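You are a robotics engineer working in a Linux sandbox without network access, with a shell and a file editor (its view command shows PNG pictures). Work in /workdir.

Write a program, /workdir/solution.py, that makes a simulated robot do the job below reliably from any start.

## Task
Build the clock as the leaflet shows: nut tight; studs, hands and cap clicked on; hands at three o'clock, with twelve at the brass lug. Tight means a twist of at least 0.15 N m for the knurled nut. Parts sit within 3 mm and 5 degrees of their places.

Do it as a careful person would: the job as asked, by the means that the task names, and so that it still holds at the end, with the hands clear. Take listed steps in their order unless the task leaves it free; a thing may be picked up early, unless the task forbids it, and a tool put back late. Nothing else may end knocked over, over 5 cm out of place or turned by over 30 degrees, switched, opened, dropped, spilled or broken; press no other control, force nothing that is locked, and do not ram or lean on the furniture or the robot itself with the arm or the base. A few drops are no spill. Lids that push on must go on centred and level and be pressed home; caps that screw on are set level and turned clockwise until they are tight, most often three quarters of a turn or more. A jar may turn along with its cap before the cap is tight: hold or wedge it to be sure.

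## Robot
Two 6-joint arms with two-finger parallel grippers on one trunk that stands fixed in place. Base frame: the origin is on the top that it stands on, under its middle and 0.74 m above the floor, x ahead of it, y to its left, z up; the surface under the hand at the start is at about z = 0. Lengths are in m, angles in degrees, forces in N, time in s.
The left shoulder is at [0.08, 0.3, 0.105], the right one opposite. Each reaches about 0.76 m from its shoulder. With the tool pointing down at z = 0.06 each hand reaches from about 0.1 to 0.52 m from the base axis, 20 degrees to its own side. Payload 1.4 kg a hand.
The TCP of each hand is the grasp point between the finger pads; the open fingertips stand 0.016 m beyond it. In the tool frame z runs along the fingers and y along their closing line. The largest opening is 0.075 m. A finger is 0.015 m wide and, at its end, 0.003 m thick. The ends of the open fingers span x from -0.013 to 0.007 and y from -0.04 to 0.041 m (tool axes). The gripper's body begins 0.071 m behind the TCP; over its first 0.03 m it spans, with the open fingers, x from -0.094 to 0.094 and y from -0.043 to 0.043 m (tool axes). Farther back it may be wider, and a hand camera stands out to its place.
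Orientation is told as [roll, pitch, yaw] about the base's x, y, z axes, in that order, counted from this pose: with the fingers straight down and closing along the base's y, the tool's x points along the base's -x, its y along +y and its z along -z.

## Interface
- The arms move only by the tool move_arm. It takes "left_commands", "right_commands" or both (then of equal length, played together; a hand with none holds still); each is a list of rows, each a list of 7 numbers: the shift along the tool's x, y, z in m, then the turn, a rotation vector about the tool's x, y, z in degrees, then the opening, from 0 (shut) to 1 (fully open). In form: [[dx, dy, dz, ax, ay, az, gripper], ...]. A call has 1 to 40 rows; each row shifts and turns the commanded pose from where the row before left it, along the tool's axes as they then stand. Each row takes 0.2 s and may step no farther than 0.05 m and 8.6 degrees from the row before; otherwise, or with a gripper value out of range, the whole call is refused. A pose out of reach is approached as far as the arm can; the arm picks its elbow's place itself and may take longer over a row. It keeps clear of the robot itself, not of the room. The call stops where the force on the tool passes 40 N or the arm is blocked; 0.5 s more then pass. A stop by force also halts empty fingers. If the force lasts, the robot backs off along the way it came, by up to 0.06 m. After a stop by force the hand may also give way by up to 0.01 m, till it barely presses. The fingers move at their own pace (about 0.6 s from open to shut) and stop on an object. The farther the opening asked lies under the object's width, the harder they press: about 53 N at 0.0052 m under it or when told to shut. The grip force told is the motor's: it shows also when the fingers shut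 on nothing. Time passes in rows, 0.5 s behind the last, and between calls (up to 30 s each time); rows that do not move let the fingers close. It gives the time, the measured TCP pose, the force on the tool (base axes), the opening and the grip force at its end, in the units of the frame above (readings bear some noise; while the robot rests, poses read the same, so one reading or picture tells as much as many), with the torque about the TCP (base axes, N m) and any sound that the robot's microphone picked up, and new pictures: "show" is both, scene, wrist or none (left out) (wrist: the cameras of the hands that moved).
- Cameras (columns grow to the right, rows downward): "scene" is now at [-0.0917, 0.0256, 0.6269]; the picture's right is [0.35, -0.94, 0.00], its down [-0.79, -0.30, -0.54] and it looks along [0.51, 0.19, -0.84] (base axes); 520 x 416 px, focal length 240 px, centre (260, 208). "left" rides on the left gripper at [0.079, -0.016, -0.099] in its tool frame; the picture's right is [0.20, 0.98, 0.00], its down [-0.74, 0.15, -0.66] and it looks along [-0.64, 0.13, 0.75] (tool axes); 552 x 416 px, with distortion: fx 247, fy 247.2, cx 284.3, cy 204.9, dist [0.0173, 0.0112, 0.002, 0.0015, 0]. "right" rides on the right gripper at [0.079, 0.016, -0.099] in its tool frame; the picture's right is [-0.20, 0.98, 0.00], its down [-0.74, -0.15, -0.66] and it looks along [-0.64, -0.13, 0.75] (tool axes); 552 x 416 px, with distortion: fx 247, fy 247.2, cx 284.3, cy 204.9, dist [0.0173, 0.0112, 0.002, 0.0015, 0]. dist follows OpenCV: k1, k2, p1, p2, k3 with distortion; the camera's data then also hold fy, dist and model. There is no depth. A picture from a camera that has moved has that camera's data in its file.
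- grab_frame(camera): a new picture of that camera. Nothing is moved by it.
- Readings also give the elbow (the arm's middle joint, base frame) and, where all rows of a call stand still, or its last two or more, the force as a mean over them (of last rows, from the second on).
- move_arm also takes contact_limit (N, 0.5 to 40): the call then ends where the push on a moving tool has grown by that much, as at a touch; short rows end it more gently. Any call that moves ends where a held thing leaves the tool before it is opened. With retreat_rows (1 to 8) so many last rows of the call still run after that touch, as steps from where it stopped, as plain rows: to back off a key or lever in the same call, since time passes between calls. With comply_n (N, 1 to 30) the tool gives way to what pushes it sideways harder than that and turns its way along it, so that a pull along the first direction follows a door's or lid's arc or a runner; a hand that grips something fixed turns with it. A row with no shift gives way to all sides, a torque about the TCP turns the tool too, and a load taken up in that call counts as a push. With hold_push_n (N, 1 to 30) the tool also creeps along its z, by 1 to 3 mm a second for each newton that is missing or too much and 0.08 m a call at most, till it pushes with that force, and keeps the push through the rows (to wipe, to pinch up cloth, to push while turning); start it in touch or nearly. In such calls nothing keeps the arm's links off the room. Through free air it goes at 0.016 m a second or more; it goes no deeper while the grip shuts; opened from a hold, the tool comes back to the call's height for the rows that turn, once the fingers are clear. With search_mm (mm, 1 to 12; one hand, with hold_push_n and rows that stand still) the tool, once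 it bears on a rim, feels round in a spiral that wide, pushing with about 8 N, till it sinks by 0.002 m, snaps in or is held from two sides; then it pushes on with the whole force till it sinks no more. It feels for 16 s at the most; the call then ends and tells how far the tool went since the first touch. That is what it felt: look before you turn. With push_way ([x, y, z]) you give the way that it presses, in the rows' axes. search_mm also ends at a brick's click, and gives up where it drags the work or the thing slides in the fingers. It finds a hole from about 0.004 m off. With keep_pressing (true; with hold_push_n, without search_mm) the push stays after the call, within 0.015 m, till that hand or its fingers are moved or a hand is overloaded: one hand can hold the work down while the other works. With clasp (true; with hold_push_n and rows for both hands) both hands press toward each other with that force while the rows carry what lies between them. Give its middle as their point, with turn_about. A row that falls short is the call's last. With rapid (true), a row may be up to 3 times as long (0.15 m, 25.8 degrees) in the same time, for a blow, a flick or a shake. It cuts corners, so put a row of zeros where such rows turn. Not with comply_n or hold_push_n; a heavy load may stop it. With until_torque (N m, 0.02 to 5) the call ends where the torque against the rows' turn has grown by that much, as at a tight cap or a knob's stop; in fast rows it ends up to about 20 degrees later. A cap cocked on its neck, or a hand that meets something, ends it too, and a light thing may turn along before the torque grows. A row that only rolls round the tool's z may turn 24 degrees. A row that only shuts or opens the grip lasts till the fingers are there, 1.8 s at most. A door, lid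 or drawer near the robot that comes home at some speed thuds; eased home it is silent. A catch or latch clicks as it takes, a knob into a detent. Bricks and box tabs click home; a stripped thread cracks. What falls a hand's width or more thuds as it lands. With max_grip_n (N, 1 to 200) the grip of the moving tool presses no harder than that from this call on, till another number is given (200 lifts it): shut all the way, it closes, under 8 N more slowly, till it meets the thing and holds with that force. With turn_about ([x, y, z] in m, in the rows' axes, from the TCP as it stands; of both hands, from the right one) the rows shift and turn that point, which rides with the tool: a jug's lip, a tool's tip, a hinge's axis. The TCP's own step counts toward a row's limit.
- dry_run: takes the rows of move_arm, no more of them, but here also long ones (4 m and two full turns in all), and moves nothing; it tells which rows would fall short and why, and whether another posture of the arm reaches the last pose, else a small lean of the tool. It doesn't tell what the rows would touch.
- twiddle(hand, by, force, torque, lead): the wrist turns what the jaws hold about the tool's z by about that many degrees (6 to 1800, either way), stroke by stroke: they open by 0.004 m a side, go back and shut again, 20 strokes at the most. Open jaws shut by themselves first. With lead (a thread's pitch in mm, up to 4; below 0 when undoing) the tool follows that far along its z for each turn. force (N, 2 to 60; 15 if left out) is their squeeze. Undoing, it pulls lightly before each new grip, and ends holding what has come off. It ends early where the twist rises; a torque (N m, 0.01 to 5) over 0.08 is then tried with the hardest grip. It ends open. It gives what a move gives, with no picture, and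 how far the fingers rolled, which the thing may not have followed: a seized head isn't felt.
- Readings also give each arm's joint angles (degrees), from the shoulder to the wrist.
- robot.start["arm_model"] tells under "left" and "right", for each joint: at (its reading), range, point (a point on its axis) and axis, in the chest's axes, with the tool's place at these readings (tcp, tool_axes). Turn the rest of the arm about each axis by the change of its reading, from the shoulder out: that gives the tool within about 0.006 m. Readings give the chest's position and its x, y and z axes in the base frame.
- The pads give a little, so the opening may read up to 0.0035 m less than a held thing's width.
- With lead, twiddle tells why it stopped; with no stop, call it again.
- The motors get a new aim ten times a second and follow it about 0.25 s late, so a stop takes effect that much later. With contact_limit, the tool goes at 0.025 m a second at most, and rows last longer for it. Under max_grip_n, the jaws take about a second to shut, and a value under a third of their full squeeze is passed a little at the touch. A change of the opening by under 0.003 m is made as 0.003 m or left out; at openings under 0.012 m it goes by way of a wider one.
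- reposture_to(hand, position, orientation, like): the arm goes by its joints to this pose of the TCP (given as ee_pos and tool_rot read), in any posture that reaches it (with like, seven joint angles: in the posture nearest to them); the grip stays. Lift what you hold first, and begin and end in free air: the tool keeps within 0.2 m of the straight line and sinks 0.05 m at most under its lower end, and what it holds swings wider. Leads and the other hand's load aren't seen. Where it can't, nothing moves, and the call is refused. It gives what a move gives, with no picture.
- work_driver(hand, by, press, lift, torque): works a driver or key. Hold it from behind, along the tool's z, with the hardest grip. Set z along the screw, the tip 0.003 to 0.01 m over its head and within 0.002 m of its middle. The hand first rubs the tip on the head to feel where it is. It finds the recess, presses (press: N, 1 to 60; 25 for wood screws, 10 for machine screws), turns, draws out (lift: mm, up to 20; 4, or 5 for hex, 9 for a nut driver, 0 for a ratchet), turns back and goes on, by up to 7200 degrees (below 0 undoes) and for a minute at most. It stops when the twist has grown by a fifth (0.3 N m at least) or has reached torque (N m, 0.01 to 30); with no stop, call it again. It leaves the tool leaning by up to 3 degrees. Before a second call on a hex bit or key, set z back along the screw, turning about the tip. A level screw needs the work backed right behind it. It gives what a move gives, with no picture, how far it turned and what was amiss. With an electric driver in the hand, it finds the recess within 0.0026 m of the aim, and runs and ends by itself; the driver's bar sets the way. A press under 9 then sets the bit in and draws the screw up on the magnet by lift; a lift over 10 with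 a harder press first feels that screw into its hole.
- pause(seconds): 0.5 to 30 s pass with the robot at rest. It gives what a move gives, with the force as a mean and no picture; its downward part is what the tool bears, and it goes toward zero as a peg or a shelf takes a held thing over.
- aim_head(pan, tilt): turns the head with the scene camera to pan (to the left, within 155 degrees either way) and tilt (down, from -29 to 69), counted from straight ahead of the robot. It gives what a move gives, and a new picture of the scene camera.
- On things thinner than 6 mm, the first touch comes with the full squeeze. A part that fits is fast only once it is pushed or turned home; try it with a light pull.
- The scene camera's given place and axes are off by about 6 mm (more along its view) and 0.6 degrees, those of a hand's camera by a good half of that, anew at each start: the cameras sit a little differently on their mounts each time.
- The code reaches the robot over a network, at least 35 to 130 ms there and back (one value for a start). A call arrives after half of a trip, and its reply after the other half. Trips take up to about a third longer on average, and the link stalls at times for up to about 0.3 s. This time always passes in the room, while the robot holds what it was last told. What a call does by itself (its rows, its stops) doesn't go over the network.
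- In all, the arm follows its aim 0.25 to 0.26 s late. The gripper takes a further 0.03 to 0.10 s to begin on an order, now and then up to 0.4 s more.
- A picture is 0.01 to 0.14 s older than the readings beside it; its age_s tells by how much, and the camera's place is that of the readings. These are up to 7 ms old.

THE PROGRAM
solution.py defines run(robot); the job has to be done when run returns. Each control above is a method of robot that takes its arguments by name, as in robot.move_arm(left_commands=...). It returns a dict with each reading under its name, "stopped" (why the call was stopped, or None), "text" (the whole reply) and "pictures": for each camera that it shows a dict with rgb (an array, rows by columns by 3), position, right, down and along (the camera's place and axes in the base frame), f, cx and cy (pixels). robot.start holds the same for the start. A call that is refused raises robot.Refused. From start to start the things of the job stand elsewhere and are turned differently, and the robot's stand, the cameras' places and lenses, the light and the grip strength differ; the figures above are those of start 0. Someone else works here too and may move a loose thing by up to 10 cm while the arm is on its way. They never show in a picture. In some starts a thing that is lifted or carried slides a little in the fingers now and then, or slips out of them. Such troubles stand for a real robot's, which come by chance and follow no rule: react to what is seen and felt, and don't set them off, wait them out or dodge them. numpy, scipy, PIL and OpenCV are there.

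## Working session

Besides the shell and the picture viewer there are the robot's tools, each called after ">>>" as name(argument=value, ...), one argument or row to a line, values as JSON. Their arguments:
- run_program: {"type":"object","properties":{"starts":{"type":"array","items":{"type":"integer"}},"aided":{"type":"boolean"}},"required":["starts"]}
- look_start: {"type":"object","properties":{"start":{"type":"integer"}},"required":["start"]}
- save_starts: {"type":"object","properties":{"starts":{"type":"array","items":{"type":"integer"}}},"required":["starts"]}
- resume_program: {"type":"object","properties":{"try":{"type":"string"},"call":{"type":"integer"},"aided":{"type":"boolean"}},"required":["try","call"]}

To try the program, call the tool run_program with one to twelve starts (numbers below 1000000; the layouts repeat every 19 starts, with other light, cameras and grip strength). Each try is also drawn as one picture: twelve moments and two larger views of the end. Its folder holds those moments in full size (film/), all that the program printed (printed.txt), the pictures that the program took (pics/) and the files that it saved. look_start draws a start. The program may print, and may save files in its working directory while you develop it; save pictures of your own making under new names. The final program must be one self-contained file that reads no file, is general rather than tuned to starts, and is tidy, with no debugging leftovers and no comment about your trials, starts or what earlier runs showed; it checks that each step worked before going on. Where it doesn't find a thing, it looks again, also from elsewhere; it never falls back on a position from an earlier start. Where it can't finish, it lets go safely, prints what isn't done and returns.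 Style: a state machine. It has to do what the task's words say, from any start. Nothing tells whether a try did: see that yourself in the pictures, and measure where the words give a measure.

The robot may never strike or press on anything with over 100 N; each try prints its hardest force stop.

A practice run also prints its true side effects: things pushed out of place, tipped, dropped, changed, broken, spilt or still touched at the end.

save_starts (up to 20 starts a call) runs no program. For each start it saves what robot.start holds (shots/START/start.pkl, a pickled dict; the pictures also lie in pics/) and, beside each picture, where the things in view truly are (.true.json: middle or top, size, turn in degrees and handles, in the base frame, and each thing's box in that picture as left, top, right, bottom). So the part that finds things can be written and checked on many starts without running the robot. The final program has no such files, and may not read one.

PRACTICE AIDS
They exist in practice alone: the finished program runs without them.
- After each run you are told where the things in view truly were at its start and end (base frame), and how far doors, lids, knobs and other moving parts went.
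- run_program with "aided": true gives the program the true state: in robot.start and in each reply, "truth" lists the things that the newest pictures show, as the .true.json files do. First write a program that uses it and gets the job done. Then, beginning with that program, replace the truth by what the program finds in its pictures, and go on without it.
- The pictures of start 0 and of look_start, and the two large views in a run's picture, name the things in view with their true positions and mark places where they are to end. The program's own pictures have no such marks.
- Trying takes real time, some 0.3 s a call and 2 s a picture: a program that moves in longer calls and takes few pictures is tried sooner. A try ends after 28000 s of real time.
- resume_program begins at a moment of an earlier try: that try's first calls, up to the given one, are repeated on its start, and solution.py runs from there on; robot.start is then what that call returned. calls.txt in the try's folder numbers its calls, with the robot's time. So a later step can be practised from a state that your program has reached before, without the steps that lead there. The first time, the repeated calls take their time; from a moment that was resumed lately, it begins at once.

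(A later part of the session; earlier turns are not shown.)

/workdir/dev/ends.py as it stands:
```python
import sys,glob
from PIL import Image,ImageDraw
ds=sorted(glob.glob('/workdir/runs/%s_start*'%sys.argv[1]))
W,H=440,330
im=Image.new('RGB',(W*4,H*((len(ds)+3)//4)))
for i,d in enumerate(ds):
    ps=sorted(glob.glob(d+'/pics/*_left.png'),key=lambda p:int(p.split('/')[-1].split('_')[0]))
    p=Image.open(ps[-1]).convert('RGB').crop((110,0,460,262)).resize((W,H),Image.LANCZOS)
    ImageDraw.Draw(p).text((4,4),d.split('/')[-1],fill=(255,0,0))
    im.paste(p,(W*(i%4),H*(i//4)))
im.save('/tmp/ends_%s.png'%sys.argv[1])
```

>>> run_program(
  starts=[164,165,166,168,169,170,171,172,173,174,175,176],
  aided=false,
)

```text
start 164: the program ran to its end; ended at 1020 s after 719 calls; force stops 0; side effects: none; picture: runs/075_start164/film.png
truly, at the start (base frame, m): clock movement middle [0.444, 0.02, 0.027], turned 175.0 degrees; poured clock face middle [0.256, 0.348, 0.034], turned -70.0 degrees; washer middle [0.197, 0.004, 0.018], turned -58.0 degrees; knurled nut middle [0.229, -0.047, 0.019], turned -58.0 degrees; hour stud middle [0.093, -0.056, 0.022], turned -58.0 degrees; hour stud middle [0.116, -0.093, 0.022], turned -58.0 degrees; hour stud middle [0.14, -0.13, 0.022], turned -58.0 degrees; hour stud middle [0.164, -0.167, 0.022], turned -58.0 degrees; hour hand middle [0.167, -0.024, 0.019], turned -58.0 degrees; minute hand middle [0.178, -0.115, 0.019], turned 32.0 degrees; clock case middle [0.357, 0.15, 0.021], turned -90.0 degrees; long frame rail middle [0.332, 0.505, 0.011], turned 0.0 degrees; clock leaflet middle [0.628, 0.201, 0.133], turned -86.0 degrees; short frame rail middle [0.332, 0.554, 0.011], turned 0.0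 degrees; long frame rail middle [0.332, 0.603, 0.011], turned 0.0 degrees; peg board middle [0.18, -0.078, 0.01], turned -58.0 degrees
truly, at the end (base frame, m): poured clock face middle [0.336, 0.152, 0.03], turned -91.0 degrees; washer middle [0.337, 0.151, 0.035], turned -23.0 degrees; knurled nut middle [0.337, 0.151, 0.04], turned -31.0 degrees; hour stud middle [0.401, 0.15, 0.04], turned -102.0 degrees; hour stud middle [0.336, 0.088, 0.04], turned -12.0 degrees; hour stud middle [0.273, 0.153, 0.04], turned -58.0 degrees; hour stud middle [0.338, 0.216, 0.04], turned 6.0 degrees; hour hand middle [0.336, 0.134, 0.048], turned -92.0 degrees; minute hand middle [0.367, 0.15, 0.054], turned -92.0 degrees; centre cap middle [0.337, 0.151, 0.063], turned 36.0 degrees; long frame rail middle [0.332, 0.505, 0.011], turned 0.0 degrees; short frame rail middle [0.332, 0.554, 0.011], turned 0.0 degrees; long frame rail middle [0.332, 0.603, 0.011], turned 0.0 degrees; drying puck middle [0.256, 0.348, 0.015], turned -90.0 degrees; short frame rail middle [0.332, 0.652, 0.011], turned 0.0 degrees; peg board middle [0.179, -0.079, 0.01], turned -57.0 degrees
Setback: the stud at 9 does not come to rest where it should.
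The clock is built.

start 165: the program ran to its end; ended at 1029 s after 679 calls; force stops 0; side effects: none; picture: runs/075_start165/film.png
truly, at the start (base frame, m): clock movement middle [0.272, -0.272, 0.027], turned 63.0 degrees; poured clock face middle [0.375, 0.345, 0.034], turned -79.0 degrees; washer middle [0.373, 0.004, 0.018], turned -98.0 degrees; knurled nut middle [0.364, -0.056, 0.019], turned -98.0 degrees; hour hand middle [0.332, 0.002, 0.019], turned -98.0 degrees; minute hand middle [0.281, -0.074, 0.019], turned -8.0 degrees; drying puck middle [0.375, 0.345, 0.015], turned -99.0 degrees; clock case middle [0.357, 0.15, 0.021], turned -90.0 degrees; clock leaflet middle [0.615, 0.265, 0.133], turned -89.0 degrees; long frame rail middle [0.332, 0.505, 0.011], turned 0.0 degrees; short frame rail middle [0.332, 0.554, 0.011], turned 0.0 degrees; peg board middle [0.306, -0.048, 0.01], turned -98.0 degrees; long frame rail middle [0.332, 0.603, 0.011], turned 0.0 degrees; short frame rail middle [0.332, 0.652, 0.011], turned 0.0 degrees
truly, at the end (base frame, m): poured clock face middle [0.338, 0.151, 0.03], turned -91.0 degrees; washer middle [0.338, 0.151, 0.035], turned -160.0 degrees; knurled nut middle [0.338, 0.151, 0.04], turned -59.0 degrees; hour stud middle [0.402, 0.15, 0.04], turned -66.0 degrees; hour stud middle [0.336, 0.087, 0.04], turned -76.0 degrees; hour stud middle [0.274, 0.152, 0.04], turned -69.0 degrees; hour stud middle [0.339, 0.215, 0.04], turned 43.0 degrees; hour hand middle [0.338, 0.134, 0.048], turned -91.0 degrees; minute hand middle [0.368, 0.151, 0.054], turned -91.0 degrees; centre cap middle [0.338, 0.151, 0.063], turned -57.0 degrees; short frame rail middle [0.332, 0.554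, 0.011], turned 0.0 degrees; long frame rail middle [0.332, 0.505, 0.011], turned 0.0 degrees; long frame rail middle [0.332, 0.603, 0.011], turned 0.0 degrees; short frame rail middle [0.332, 0.652, 0.011], turned 0.0 degrees; peg board middle [0.306, -0.047, 0.01], turned -98.0 degrees; drying puck middle [0.372, 0.339, 0.015], turned -99.0 degrees
The clock is built.

start 166: the program ran to its end; ended at 998 s after 658 calls; force stops 0; side effects: none; picture: runs/075_start166/film.png
truly, at the start (base frame, m): clock movement middle [0.476, 0.007, 0.027], turned 138.0 degrees; poured clock face middle [0.328, 0.367, 0.034], turned -105.0 degrees; washer middle [0.307, 0.006, 0.018], turned -74.0 degrees; knurled nut middle [0.324, -0.052, 0.019], turned -74.0 degrees; hour stud middle [0.19, -0.022, 0.022], turned -74.0 degrees; hour stud middle [0.202, -0.064, 0.022], turned -74.0 degrees; hour stud middle [0.215, -0.106, 0.022], turned -74.0 degrees; hour stud middle [0.227, -0.148, 0.022], turned -74.0 degrees; hour hand middle [0.271, -0.012, 0.019], turned -74.0 degrees; minute hand middle [0.255, -0.103, 0.019], turned 16.0 degrees; drying puck middle [0.328, 0.367, 0.015], turned -125.0 degrees; clock case middle [0.357, 0.15, 0.021], turned -90.0 degrees; long frame rail middle [0.332, 0.505, 0.011], turned 0.0 degrees; short frame rail middle [0.332, 0.554, 0.011], turned 0.0 degrees; peg board middle [0.268, -0.068, 0.01], turned -74.0 degrees; long frame rail middle [0.332, 0.603, 0.011], turned 0.0 degrees
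truly, at the end (base frame, m): poured clock face middle [0.337, 0.151, 0.03], turned -91.0 degrees; washer middle [0.337, 0.152, 0.035], turned -25.0 degrees; knurled nut middle [0.337, 0.152, 0.04], turned 3.0 degrees; hour stud middle [0.401, 0.15, 0.04], turned -29.0 degrees; hour stud middle [0.336, 0.088, 0.04], turned -42.0 degrees; hour stud middle [0.273, 0.153, 0.04], turned 23.0 degrees; hour stud middle [0.338, 0.216, 0.04], turned -46.0 degrees; hour hand middle [0.336, 0.135, 0.048], turned -92.0 degrees; minute hand middle [0.367, 0.151, 0.054], turned -92.0 degrees; centre cap middle [0.337, 0.152, 0.063], turned -49.0 degrees; long frame rail middle [0.332, 0.505, 0.011], turned 0.0 degrees; short frame rail middle [0.332, 0.554, 0.011], turned 0.0 degrees; long frame rail middle [0.332, 0.603, 0.011], turned 0.0 degrees; short frame rail middle [0.332, 0.652, 0.011], turned 0.0 degrees; drying puck middle [0.327, 0.364, 0.015], turned -125.0 degrees; peg board middle [0.267, -0.068, 0.01], turned -74.0 degrees
The clock is built.

start 168: the program ran to its end; ended at 1065 s after 726 calls; force stops 0; side effects: none; picture: runs/075_start168/film.png
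truly, at the start (base frame, m): clock movement middle [0.417, -0.027, 0.027], turned 163.0 degrees; poured clock face middle [0.372, 0.354, 0.034], turned -61.0 degrees; washer middle [0.268, -0.036, 0.018], turned -60.0 degrees; knurled nut middle [0.298, -0.088, 0.019], turned -60.0 degrees; hour hand middle [0.237, -0.062, 0.019], turned -60.0 degrees; minute hand middle [0.243, -0.153, 0.019], turned 30.0 degrees; drying puck middle [0.372, 0.354, 0.015], turned -81.0 degrees; clock case middle [0.357, 0.15, 0.021], turned -90.0 degrees; long frame rail middle [0.332, 0.505, 0.011], turned 0.0 degrees; peg board middle [0.247, -0.117, 0.01], turned -60.0 degrees; short frame rail middle [0.332, 0.554, 0.011], turned 0.0 degrees; clock leaflet middle [0.62, 0.068, 0.133], turned -92.0 degrees; long frame rail middle [0.332, 0.603, 0.011], turned 0.0 degrees; short frame rail middle [0.332, 0.652, 0.011], turned 0.0 degrees
truly, at the end (base frame, m): poured clock face middle [0.336, 0.153, 0.03], turned -91.0 degrees; washer middle [0.336, 0.152, 0.035], turned -31.0 degrees; knurled nut middle [0.336, 0.152, 0.04], turned 31.0 degrees; hour stud middle [0.4, 0.15, 0.04], turned -8.0 degrees; hour stud middle [0.335, 0.088, 0.04], turned 36.0 degrees; hour stud middle [0.272, 0.154, 0.04], turned -7.0 degrees; hour stud middle [0.338, 0.216, 0.04], turned 24.0 degrees; hour hand middle [0.335, 0.135, 0.048], turned -93.0 degrees; minute hand middle [0.366, 0.151, 0.054], turned -91.0 degrees; centre cap middle [0.336, 0.152, 0.063], turned 13.0 degrees; long frame rail middle [0.332, 0.505, 0.011], turned 0.0 degrees; short frame rail middle [0.332, 0.554, 0.011], turned 0.0 degrees; long frame rail middle [0.332, 0.603, 0.011], turned 0.0 degrees; peg board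 middle [0.247, -0.117, 0.01], turned -60.0 degrees; short frame rail middle [0.332, 0.652, 0.011], turned 0.0 degrees; drying puck middle [0.371, 0.351, 0.015], turned -80.0 degrees
The clock is built.

start 169: the program ran to its end; ended at 1147 s after 768 calls; force stops 0; side effects: none; picture: runs/075_start169/film.png
truly, at the start (base frame, m): clock movement middle [0.405, -0.12, 0.027], turned -138.0 degrees; poured clock face middle [0.265, 0.317, 0.034], turned -78.0 degrees; washer middle [0.317, -0.104, 0.018], turned -91.0 degrees; knurled nut middle [0.316, -0.164, 0.019], turned -91.0 degrees; hour hand middle [0.277, -0.111, 0.019], turned -91.0 degrees; minute hand middle [0.236, -0.193, 0.019], turned -1.0 degrees; long frame rail middle [0.332, 0.455, 0.011], turned 0.0 degrees; clock leaflet middle [0.608, 0.203, 0.133], turned -102.0 degrees; peg board middle [0.258, -0.163, 0.01], turned -91.0 degrees; clock case middle [0.357, 0.1, 0.021], turned -90.0 degrees; short frame rail middle [0.332, 0.504, 0.011], turned 0.0 degrees; long frame rail middle [0.332, 0.553, 0.011], turned 0.0 degrees; short frame rail middle [0.332, 0.602, 0.011], turned 0.0 degrees
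truly, at the end (base frame, m): poured clock face middle [0.336, 0.103, 0.03], turned -91.0 degrees; washer middle [0.336, 0.103, 0.035], turned 24.0 degrees; knurled nut middle [0.336, 0.102, 0.04], turned -16.0 degrees; hour stud middle [0.4, 0.101, 0.04], turned -51.0 degrees; hour stud middle [0.335, 0.038, 0.04], turned 15.0 degrees; hour stud middle [0.272, 0.104, 0.04], turned -26.0 degrees; hour stud middle [0.338, 0.166, 0.04], turned 34.0 degrees; hour hand middle [0.335, 0.085, 0.048], turned -92.0 degrees; minute hand middle [0.366, 0.101, 0.054], turned -92.0 degrees; centre cap middle [0.336, 0.102, 0.063], turned -10.0 degrees; peg board middle [0.257, -0.163, 0.01], turned -91.0 degrees; long frame rail middle [0.332, 0.553, 0.011], turned 0.0 degrees; short frame rail middle [0.332, 0.504, 0.011], turned 0.0 degrees; long frame rail middle [0.332, 0.455, 0.011], turned 0.0 degrees; short frame rail middle [0.332, 0.602, 0.011], turned 0.0 degrees; drying puck middle [0.265, 0.316, 0.015], turned -97.0 degrees
Setback: the movement is not to be found.
The clock is built.

start 170: the program ran to its end; ended at 947 s after 637 calls; force stops 0; side effects: none; picture: runs/075_start170/film.png
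truly, at the start (base frame, m): clock movement middle [0.394, -0.043, 0.027], turned 42.0 degrees; poured clock face middle [0.246, 0.358, 0.034], turned -64.0 degrees; washer middle [0.234, -0.012, 0.018], turned -105.0 degrees; knurled nut middle [0.218, -0.07, 0.019], turned -105.0 degrees; hour stud middle [0.108, -0.017, 0.022], turned -105.0 degrees; hour stud middle [0.097, -0.059, 0.022], turned -105.0 degrees; hour stud middle [0.085, -0.102, 0.022], turned -105.0 degrees; hour hand middle [0.194, -0.008, 0.019], turned -105.0 degrees; minute hand middle [0.133, -0.078, 0.019], turned -15.0 degrees; clock case middle [0.307, 0.15, 0.021], turned -90.0 degrees; clock leaflet middle [0.582, 0.173, 0.133], turned -94.0 degrees; long frame rail middle [0.282, 0.505, 0.011], turned 0.0 degrees; short frame rail middle [0.282, 0.554, 0.011], turned 0.0 degrees; long frame rail middle [0.282, 0.603, 0.011], turned 0.0 degrees; peg board middle [0.162, -0.054, 0.01], turned -105.0 degrees; short frame rail middle [0.282, 0.652, 0.011], turned 0.0 degrees
truly, at the end (base frame, m): poured clock face middle [0.287, 0.152, 0.03], turned -91.0 degrees; washer middle [0.287, 0.151, 0.035], turned -90.0 degrees; knurled nut middle [0.288, 0.152, 0.04], turned -82.0 degrees; hour stud middle [0.352, 0.15, 0.04], turned -54.0 degrees; hour stud middle [0.286, 0.087, 0.04], turned -67.0 degrees; hour stud middle [0.224, 0.152, 0.04], turned -167.0 degrees; hour stud middle [0.289, 0.215, 0.04], turned -114.0 degrees; hour hand middle [0.287, 0.135, 0.048], turned -92.0 degrees; minute hand middle [0.318, 0.151, 0.054], turned -91.0 degrees; centre cap middle [0.288, 0.152, 0.063], turned 9.0 degrees; short frame rail middle [0.282, 0.554, 0.011], turned 0.0 degrees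; long frame rail middle [0.282, 0.505, 0.011], turned 0.0 degrees; long frame rail middle [0.282, 0.603, 0.011], turned 0.0 degrees; short frame rail middle [0.282, 0.652, 0.011], turned 0.0 degrees; drying puck middle [0.247, 0.356, 0.015], turned -84.0 degrees; peg board middle [0.162, -0.055, 0.01], turned -105.0 degrees
The clock is built.

start 171: the program ran to its end; ended at 1316 s after 925 calls; force stops 0; side effects: none; picture: runs/075_start171/film.png
truly, at the start (base frame, m): clock movement middle [0.394, -0.02, 0.027], turned 31.0 degrees; poured clock face middle [0.239, 0.381, 0.034], turned -89.0 degrees; washer middle [0.23, -0.026, 0.018], turned -65.0 degrees; knurled nut middle [0.255, -0.08, 0.019], turned -65.0 degrees; hour hand middle [0.197, -0.049, 0.019], turned -65.0 degrees; minute hand middle [0.196, -0.141, 0.019], turned 25.0 degrees; clock case middle [0.307, 0.15, 0.021], turned -90.0 degrees; clock leaflet middle [0.614, 0.157, 0.133], turned -88.0 degrees; long frame rail middle [0.282, 0.505, 0.011], turned 0.0 degrees; peg board middle [0.202, -0.105, 0.01], turned -65.0 degrees; short frame rail middle [0.282, 0.554, 0.011], turned 0.0 degrees; long frame rail middle [0.282, 0.603, 0.011], turned 0.0 degrees; short frame rail middle [0.282, 0.652, 0.011], turned 0.0 degrees
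truly, at the end (base frame, m): poured clock face middle [0.286, 0.153, 0.03], turned -91.0 degrees; washer middle [0.287, 0.152, 0.035], turned -34.0 degrees; knurled nut middle [0.286, 0.152, 0.04], turned -46.0 degrees; hour stud middle [0.35, 0.15, 0.04], turned -7.0 degrees; hour stud middle [0.285, 0.088, 0.04], turned -27.0 degrees; hour stud middle [0.222, 0.154, 0.04], turned -118.0 degrees; hour stud middle [0.288, 0.216, 0.04], turned 12.0 degrees; hour hand middle [0.285, 0.135, 0.048], turned -92.0 degrees; minute hand middle [0.316, 0.152, 0.054], turned -91.0 degrees; centre cap middle [0.286, 0.152, 0.063], turned -156.0 degrees; long frame rail middle [0.282, 0.505, 0.011], turned 0.0 degrees; short frame rail middle [0.282, 0.554, 0.011], turned 0.0 degrees; long frame rail middle [0.282, 0.603, 0.011], turned 0.0 degrees; drying puck middle [0.239, 0.381, 0.015], turned -109.0 degrees; short frame rail middle [0.282, 0.652, 0.011], turned 0.0 degrees; peg board middle [0.202, -0.105, 0.01], turned -65.0 degrees
Setback: the stud at 9 does not come to rest where it should.
Setback: the right hand was stopped in row 15 (right hand): the held thing left the tool.
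Setback: the cap had toppled and has been turned over.
Setback: the cap had toppled and has been turned over.
Setback: the cap had toppled and has been turned over.
The clock is built.

start 172: the program ran to its end; ended at 941 s after 642 calls; force stops 0; side effects: none; picture: runs/075_start172/film.png
truly, at the start (base frame, m): clock movement middle [0.462, -0.032, 0.027], turned 131.0 degrees; poured clock face middle [0.325, 0.348, 0.034], turned -82.0 degrees; washer middle [0.358, 0.006, 0.018], turned -83.0 degrees; knurled nut middle [0.365, -0.054, 0.019], turned -83.0 degrees; hour hand middle [0.319, -0.006, 0.019], turned -83.0 degrees; minute hand middle [0.289, -0.093, 0.019], turned 7.0 degrees; centre cap middle [0.372, -0.113, 0.021], turned -83.0 degrees; drying puck middle [0.325, 0.348, 0.015], turned -102.0 degrees; clock case middle [0.357, 0.15, 0.021], turned -90.0 degrees; long frame rail middle [0.332, 0.505, 0.011], turned 0.0 degrees; peg board middle [0.307, -0.06, 0.01], turned -83.0 degrees; short frame rail middle [0.332, 0.554, 0.011], turned 0.0 degrees; clock leaflet middle [0.676, 0.197, 0.133], turned -91.0 degrees; long frame rail middle [0.332, 0.603, 0.011], turned 0.0 degrees; short frame rail middle [0.332, 0.652, 0.011], turned 0.0 degrees
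truly, at the end (base frame, m): poured clock face middle [0.336, 0.153, 0.03], turned -91.0 degrees; washer middle [0.337, 0.152, 0.035], turned -66.0 degrees; knurled nut middle [0.336, 0.152, 0.04], turned 24.0 degrees; hour stud middle [0.4, 0.15, 0.04], turned -48.0 degrees; hour stud middle [0.335, 0.088, 0.04], turned -59.0 degrees; hour stud middle [0.272, 0.154, 0.04], turned -23.0 degrees; hour stud middle [0.338, 0.216, 0.04], turned 71.0 degrees; hour hand middle [0.336, 0.135, 0.048], turned -91.0 degrees; minute hand middle [0.366, 0.152, 0.054], turned -91.0 degrees; centre cap middle [0.336, 0.152, 0.063], turned -16.0 degrees; long frame rail middle [0.332, 0.505, 0.011], turned 0.0 degrees; short frame rail middle [0.332, 0.554, 0.011], turned 0.0 degrees; long frame rail middle [0.332, 0.603, 0.011], turned 0.0 degrees; short frame rail middle [0.332, 0.652, 0.011], turned 0.0 degrees; drying puck middle [0.325, 0.348, 0.015], turned -103.0 degrees; peg board middle [0.307, -0.061, 0.01], turned -83.0 degrees
The clock is built.

start 173: the program ran to its end; ended at 923 s after 653 calls; force stops 0; side effects: none; picture: runs/075_start173/film.png
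truly, at the start (base frame, m): clock movement middle [0.462, -0.09, 0.027], turned -168.0 degrees; poured clock face middle [0.338, 0.364, 0.034], turned -79.0 degrees; washer middle [0.311, 0.012, 0.018], turned -97.0 degrees; knurled nut middle [0.304, -0.048, 0.019], turned -97.0 degrees; hour hand middle [0.27, 0.01, 0.019], turned -97.0 degrees; minute hand middle [0.22, -0.068, 0.019], turned -7.0 degrees; drying puck middle [0.338, 0.364, 0.015], turned -99.0 degrees; clock case middle [0.357, 0.15, 0.021], turned -90.0 degrees; clock leaflet middle [0.621, 0.205, 0.133], turned -81.0 degrees; long frame rail middle [0.332, 0.505, 0.011], turned 0.0 degrees; short frame rail middle [0.332, 0.554, 0.011], turned 0.0 degrees; peg board middle [0.245, -0.04, 0.01], turned -97.0 degrees; long frame rail middle [0.332, 0.603, 0.011], turned 0.0 degrees; short frame rail middle [0.332, 0.652, 0.011], turned 0.0 degrees
truly, at the end (base frame, m): poured clock face middle [0.337, 0.151, 0.03], turned -92.0 degrees; washer middle [0.338, 0.152, 0.035], turned -82.0 degrees; knurled nut middle [0.338, 0.151, 0.04], turned -37.0 degrees; hour stud middle [0.401, 0.15, 0.04], turned -55.0 degrees; hour stud middle [0.336, 0.087, 0.04], turned -66.0 degrees; hour stud middle [0.273, 0.153, 0.04], turned -60.0 degrees; hour stud middle [0.339, 0.215, 0.04], turned -39.0 degrees; hour hand middle [0.337, 0.134, 0.048], turned -91.0 degrees; minute hand middle [0.368, 0.15, 0.054], turned -92.0 degrees; centre cap middle [0.338, 0.151, 0.063], turned -23.0 degrees; short frame rail middle [0.332, 0.554, 0.011], turned 0.0 degrees; long frame rail middle [0.332, 0.505, 0.011], turned 0.0 degrees; long frame rail middle [0.332, 0.603, 0.011], turned 0.0 degrees; short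 frame rail middle [0.332, 0.652, 0.011], turned 0.0 degrees; drying puck middle [0.338, 0.363, 0.015], turned -99.0 degrees; peg board middle [0.245, -0.04, 0.01], turned -97.0 degrees
The clock is built.

start 174: the program ran to its end; ended at 1270 s after 846 calls; force stops 0; side effects: none; picture: runs/075_start174/film.png
truly, at the start (base frame, m): clock movement middle [0.494, 0.043, 0.027], turned -174.0 degrees; poured clock face middle [0.22, 0.31, 0.034], turned -79.0 degrees; washer middle [0.462, -0.066, 0.018], turned -92.0 degrees; knurled nut middle [0.459, -0.126, 0.019], turned -92.0 degrees; hour hand middle [0.421, -0.071, 0.019], turned -92.0 degrees; minute hand middle [0.378, -0.153, 0.019], turned -2.0 degrees; centre cap middle [0.457, -0.186, 0.021], turned -92.0 degrees; long frame rail middle [0.332, 0.455, 0.011], turned 0.0 degrees; peg board middle [0.401, -0.124, 0.01], turned -92.0 degrees; clock case middle [0.357, 0.1, 0.021], turned -90.0 degrees; short frame rail middle [0.332, 0.504, 0.011], turned 0.0 degrees; long frame rail middle [0.332, 0.553, 0.011], turned 0.0 degrees; short frame rail middle [0.332, 0.602, 0.011], turned 0.0 degrees; clock leaflet middle [0.649, 0.026, 0.133], turned -91.0 degrees
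truly, at the end (base frame, m): poured clock face middle [0.336, 0.102, 0.03], turned -92.0 degrees; washer middle [0.336, 0.102, 0.035], turned 61.0 degrees; knurled nut middle [0.336, 0.102, 0.04], turned 22.0 degrees; hour stud middle [0.401, 0.1, 0.04], turned 4.0 degrees; hour stud middle [0.335, 0.038, 0.04], turned -59.0 degrees; hour stud middle [0.273, 0.103, 0.04], turned -47.0 degrees; hour stud middle [0.338, 0.166, 0.04], turned -23.0 degrees; hour hand middle [0.336, 0.085, 0.048], turned -92.0 degrees; minute hand middle [0.366, 0.101, 0.054], turned -91.0 degrees; centre cap middle [0.336, 0.102, 0.063], turned -29.0 degrees; long frame rail middle [0.332, 0.553, 0.011], turned 0.0 degrees; short frame rail middle [0.332, 0.504, 0.011], turned 0.0 degrees; short frame rail middle [0.332, 0.602, 0.011], turned 0.0 degrees; long frame rail middle [0.332, 0.455, 0.011], turned 0.0 degrees; drying puck middle [0.219, 0.31, 0.015], turned -99.0 degrees; peg board middle [0.401, -0.123, 0.01], turned -92.0 degrees
The clock is built.

start 175: the program ran to its end; ended at 914 s after 649 calls; force stops 0; side effects: none; picture: runs/075_start175/film.png
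truly, at the start (base frame, m): clock movement middle [0.384, -0.111, 0.027], turned -22.0 degrees; poured clock face middle [0.326, 0.346, 0.034], turned -90.0 degrees; washer middle [0.261, -0.038, 0.018], turned -119.0 degrees; knurled nut middle [0.231, -0.091, 0.019], turned -119.0 degrees; hour hand middle [0.222, -0.025, 0.019], turned -119.0 degrees; minute hand middle [0.147, -0.078, 0.019], turned -29.0 degrees; drying puck middle [0.326, 0.346, 0.015], turned -110.0 degrees; clock case middle [0.357, 0.15, 0.021], turned -90.0 degrees; long frame rail middle [0.332, 0.505, 0.011], turned 0.0 degrees; clock leaflet middle [0.623, 0.175, 0.133], turned -74.0 degrees; short frame rail middle [0.332, 0.554, 0.011], turned 0.0 degrees; long frame rail middle [0.332, 0.603, 0.011], turned 0.0 degrees; peg board middle [0.18, -0.062, 0.01], turned -119.0 degrees; short frame rail middle [0.332, 0.652, 0.011], turned 0.0 degrees
truly, at the end (base frame, m): poured clock face middle [0.337, 0.152, 0.03], turned -91.0 degrees; washer middle [0.337, 0.152, 0.035], turned -94.0 degrees; knurled nut middle [0.337, 0.152, 0.04], turned -119.0 degrees; hour stud middle [0.402, 0.15, 0.04], turned -73.0 degrees; hour stud middle [0.336, 0.087, 0.04], turned -80.0 degrees; hour stud middle [0.274, 0.152, 0.04], turned -71.0 degrees; hour stud middle [0.339, 0.215, 0.04], turned -140.0 degrees; hour hand middle [0.337, 0.135, 0.048], turned -90.0 degrees; minute hand middle [0.367, 0.151, 0.054], turned -90.0 degrees; centre cap middle [0.337, 0.152, 0.063], turned 16.0 degrees; short frame rail middle [0.332, 0.554, 0.011], turned 0.0 degrees; long frame rail middle [0.332, 0.505, 0.011], turned 0.0 degrees; long frame rail middle [0.332, 0.603, 0.011], turned 0.0 degrees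; short frame rail middle [0.332, 0.652, 0.011], turned 0.0 degrees; drying puck middle [0.326, 0.346, 0.015], turned -110.0 degrees; peg board middle [0.18, -0.062, 0.01], turned -119.0 degrees
The clock is built.

start 176: the program ran to its end; ended at 919 s after 608 calls; force stops 0; side effects: none; picture: runs/075_start176/film.png
truly, at the start (base frame, m): clock movement middle [0.492, -0.046, 0.027], turned 103.0 degrees; poured clock face middle [0.242, 0.386, 0.034], turned -89.0 degrees; washer middle [0.312, 0.004, 0.018], turned -100.0 degrees; knurled nut middle [0.302, -0.055, 0.019], turned -100.0 degrees; hour stud middle [0.172, -0.099, 0.022], turned -100.0 degrees; hour hand middle [0.272, 0.004, 0.019], turned -100.0 degrees; minute hand middle [0.218, -0.071, 0.019], turned -10.0 degrees; clock case middle [0.357, 0.15, 0.021], turned -90.0 degrees; long frame rail middle [0.332, 0.505, 0.011], turned 0.0 degrees; clock leaflet middle [0.659, 0.202, 0.133], turned -88.0 degrees; short frame rail middle [0.332, 0.554, 0.011], turned 0.0 degrees; peg board middle [0.244, -0.045, 0.01], turned -100.0 degrees; long frame rail middle [0.332, 0.603, 0.011], turned 0.0 degrees; short frame rail middle [0.332, 0.652, 0.011], turned 0.0 degrees
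truly, at the end (base frame, m): poured clock face middle [0.337, 0.152, 0.03], turned -91.0 degrees; washer middle [0.336, 0.152, 0.035], turned -82.0 degrees; knurled nut middle [0.337, 0.152, 0.04], turned -82.0 degrees; hour stud middle [0.401, 0.15, 0.04], turned -60.0 degrees; hour stud middle [0.336, 0.087, 0.04], turned -69.0 degrees; hour stud middle [0.273, 0.153, 0.04], turned -62.0 degrees; hour stud middle [0.338, 0.215, 0.04], turned -43.0 degrees; hour hand middle [0.336, 0.135, 0.048], turned -91.0 degrees; minute hand middle [0.367, 0.151, 0.054], turned -91.0 degrees; centre cap middle [0.337, 0.152, 0.063], turned 43.0 degrees; drying puck middle [0.242, 0.386, 0.015], turned -109.0 degrees; long frame rail middle [0.332, 0.505, 0.011], turned 0.0 degrees; short frame rail middle [0.332, 0.554, 0.011], turned 0.0 degrees; long frame rail middle [0.332, 0.603, 0.011], turned 0.0 degrees; short frame rail middle [0.332, 0.652, 0.011], turned 0.0 degrees; peg board middle [0.243, -0.045, 0.01], turned -100.0 degrees
The clock is built.
```

```bash
cd /workdir; cmp solution.py runs/075_start176/solution.py && cmp solution.py dev/final_075.py && echo "same file as ran"; python dev/ends.py 075; grep -n "open(\|pickle\|truth\|log(\|import \|TODO\|start [0-9]" solution.py; sed -n 1,22p solution.py; grep -n "#" solution.py | grep -v "# --" | head -20; grep -c . runs/075_start1{64,69,71}/calls.txt; grep -n -i "left the tool\|stopped\|thud" runs/075_start171/calls.txt | head
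```

```text
same file as ran
7:from collections import namedtuple
8:from contextlib import suppress
9:from enum import Enum, auto
10:from itertools import chain, product
12:import cv2
13:import numpy as np
14:from scipy.spatial.transform import Rotation
130:        tint = np.log(pixels[:, [0, 2]] / pixels[:, [1]])
196:    lighter = np.clip(np.log(inner.sum() / outer.sum()), -1, 1)
505:    red, blue, light = np.log(rgb[..., 0] / rgb[..., 1]), np.log(rgb[..., 2] / rgb[..., 1]), rgb.mean(2)
"""Builds the clock: movement, face, washer, nut, four studs, hour hand, minute hand and cap, in this order.

The head camera finds the large things roughly. The hand cameras then fit models of the parts to their pictures;
this also shows how the arms' readings are off. Each part is picked up, carried to the case, set on by sight and
by feel, made fast, and looked at before the next one is taken. `Job` is the state machine that does this.
"""
from collections import namedtuple
from contextlib import suppress
from enum import Enum, auto
from itertools import chain, product

import cv2
import numpy as np
from scipy.spatial.transform import Rotation

MM = 0.001
DEG = np.pi / 180
UP = np.array([0, 0, 1.0])
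TOOL_DOWN = np.diag([-1.0, 1.0, -1.0])


# ---------------------------------------------------------------- geometry
569:ROW_GRAIN = [0.1, 0.1, 0.1, 0.01, 0.01, 0.01] * POSE_UNITS  # the robot rounds its rows to this
runs/075_start164/calls.txt:719
runs/075_start169/calls.txt:768
runs/075_start171/calls.txt:925
```

View /tmp/ends_075.png

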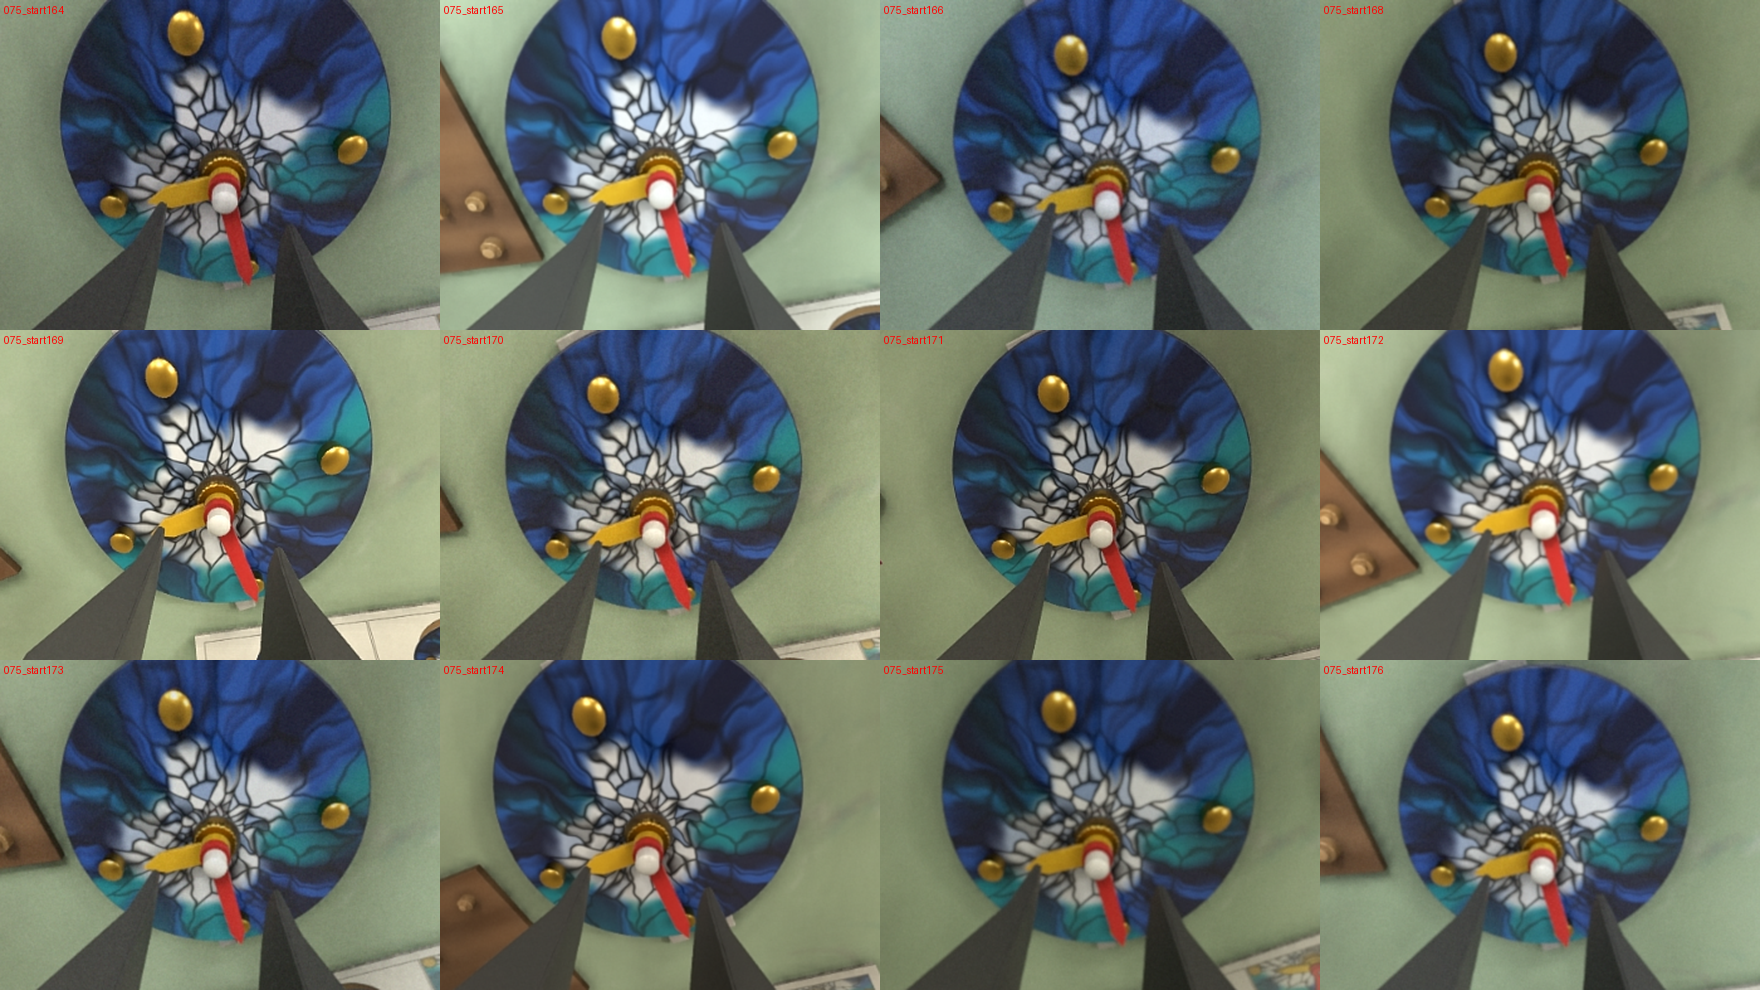

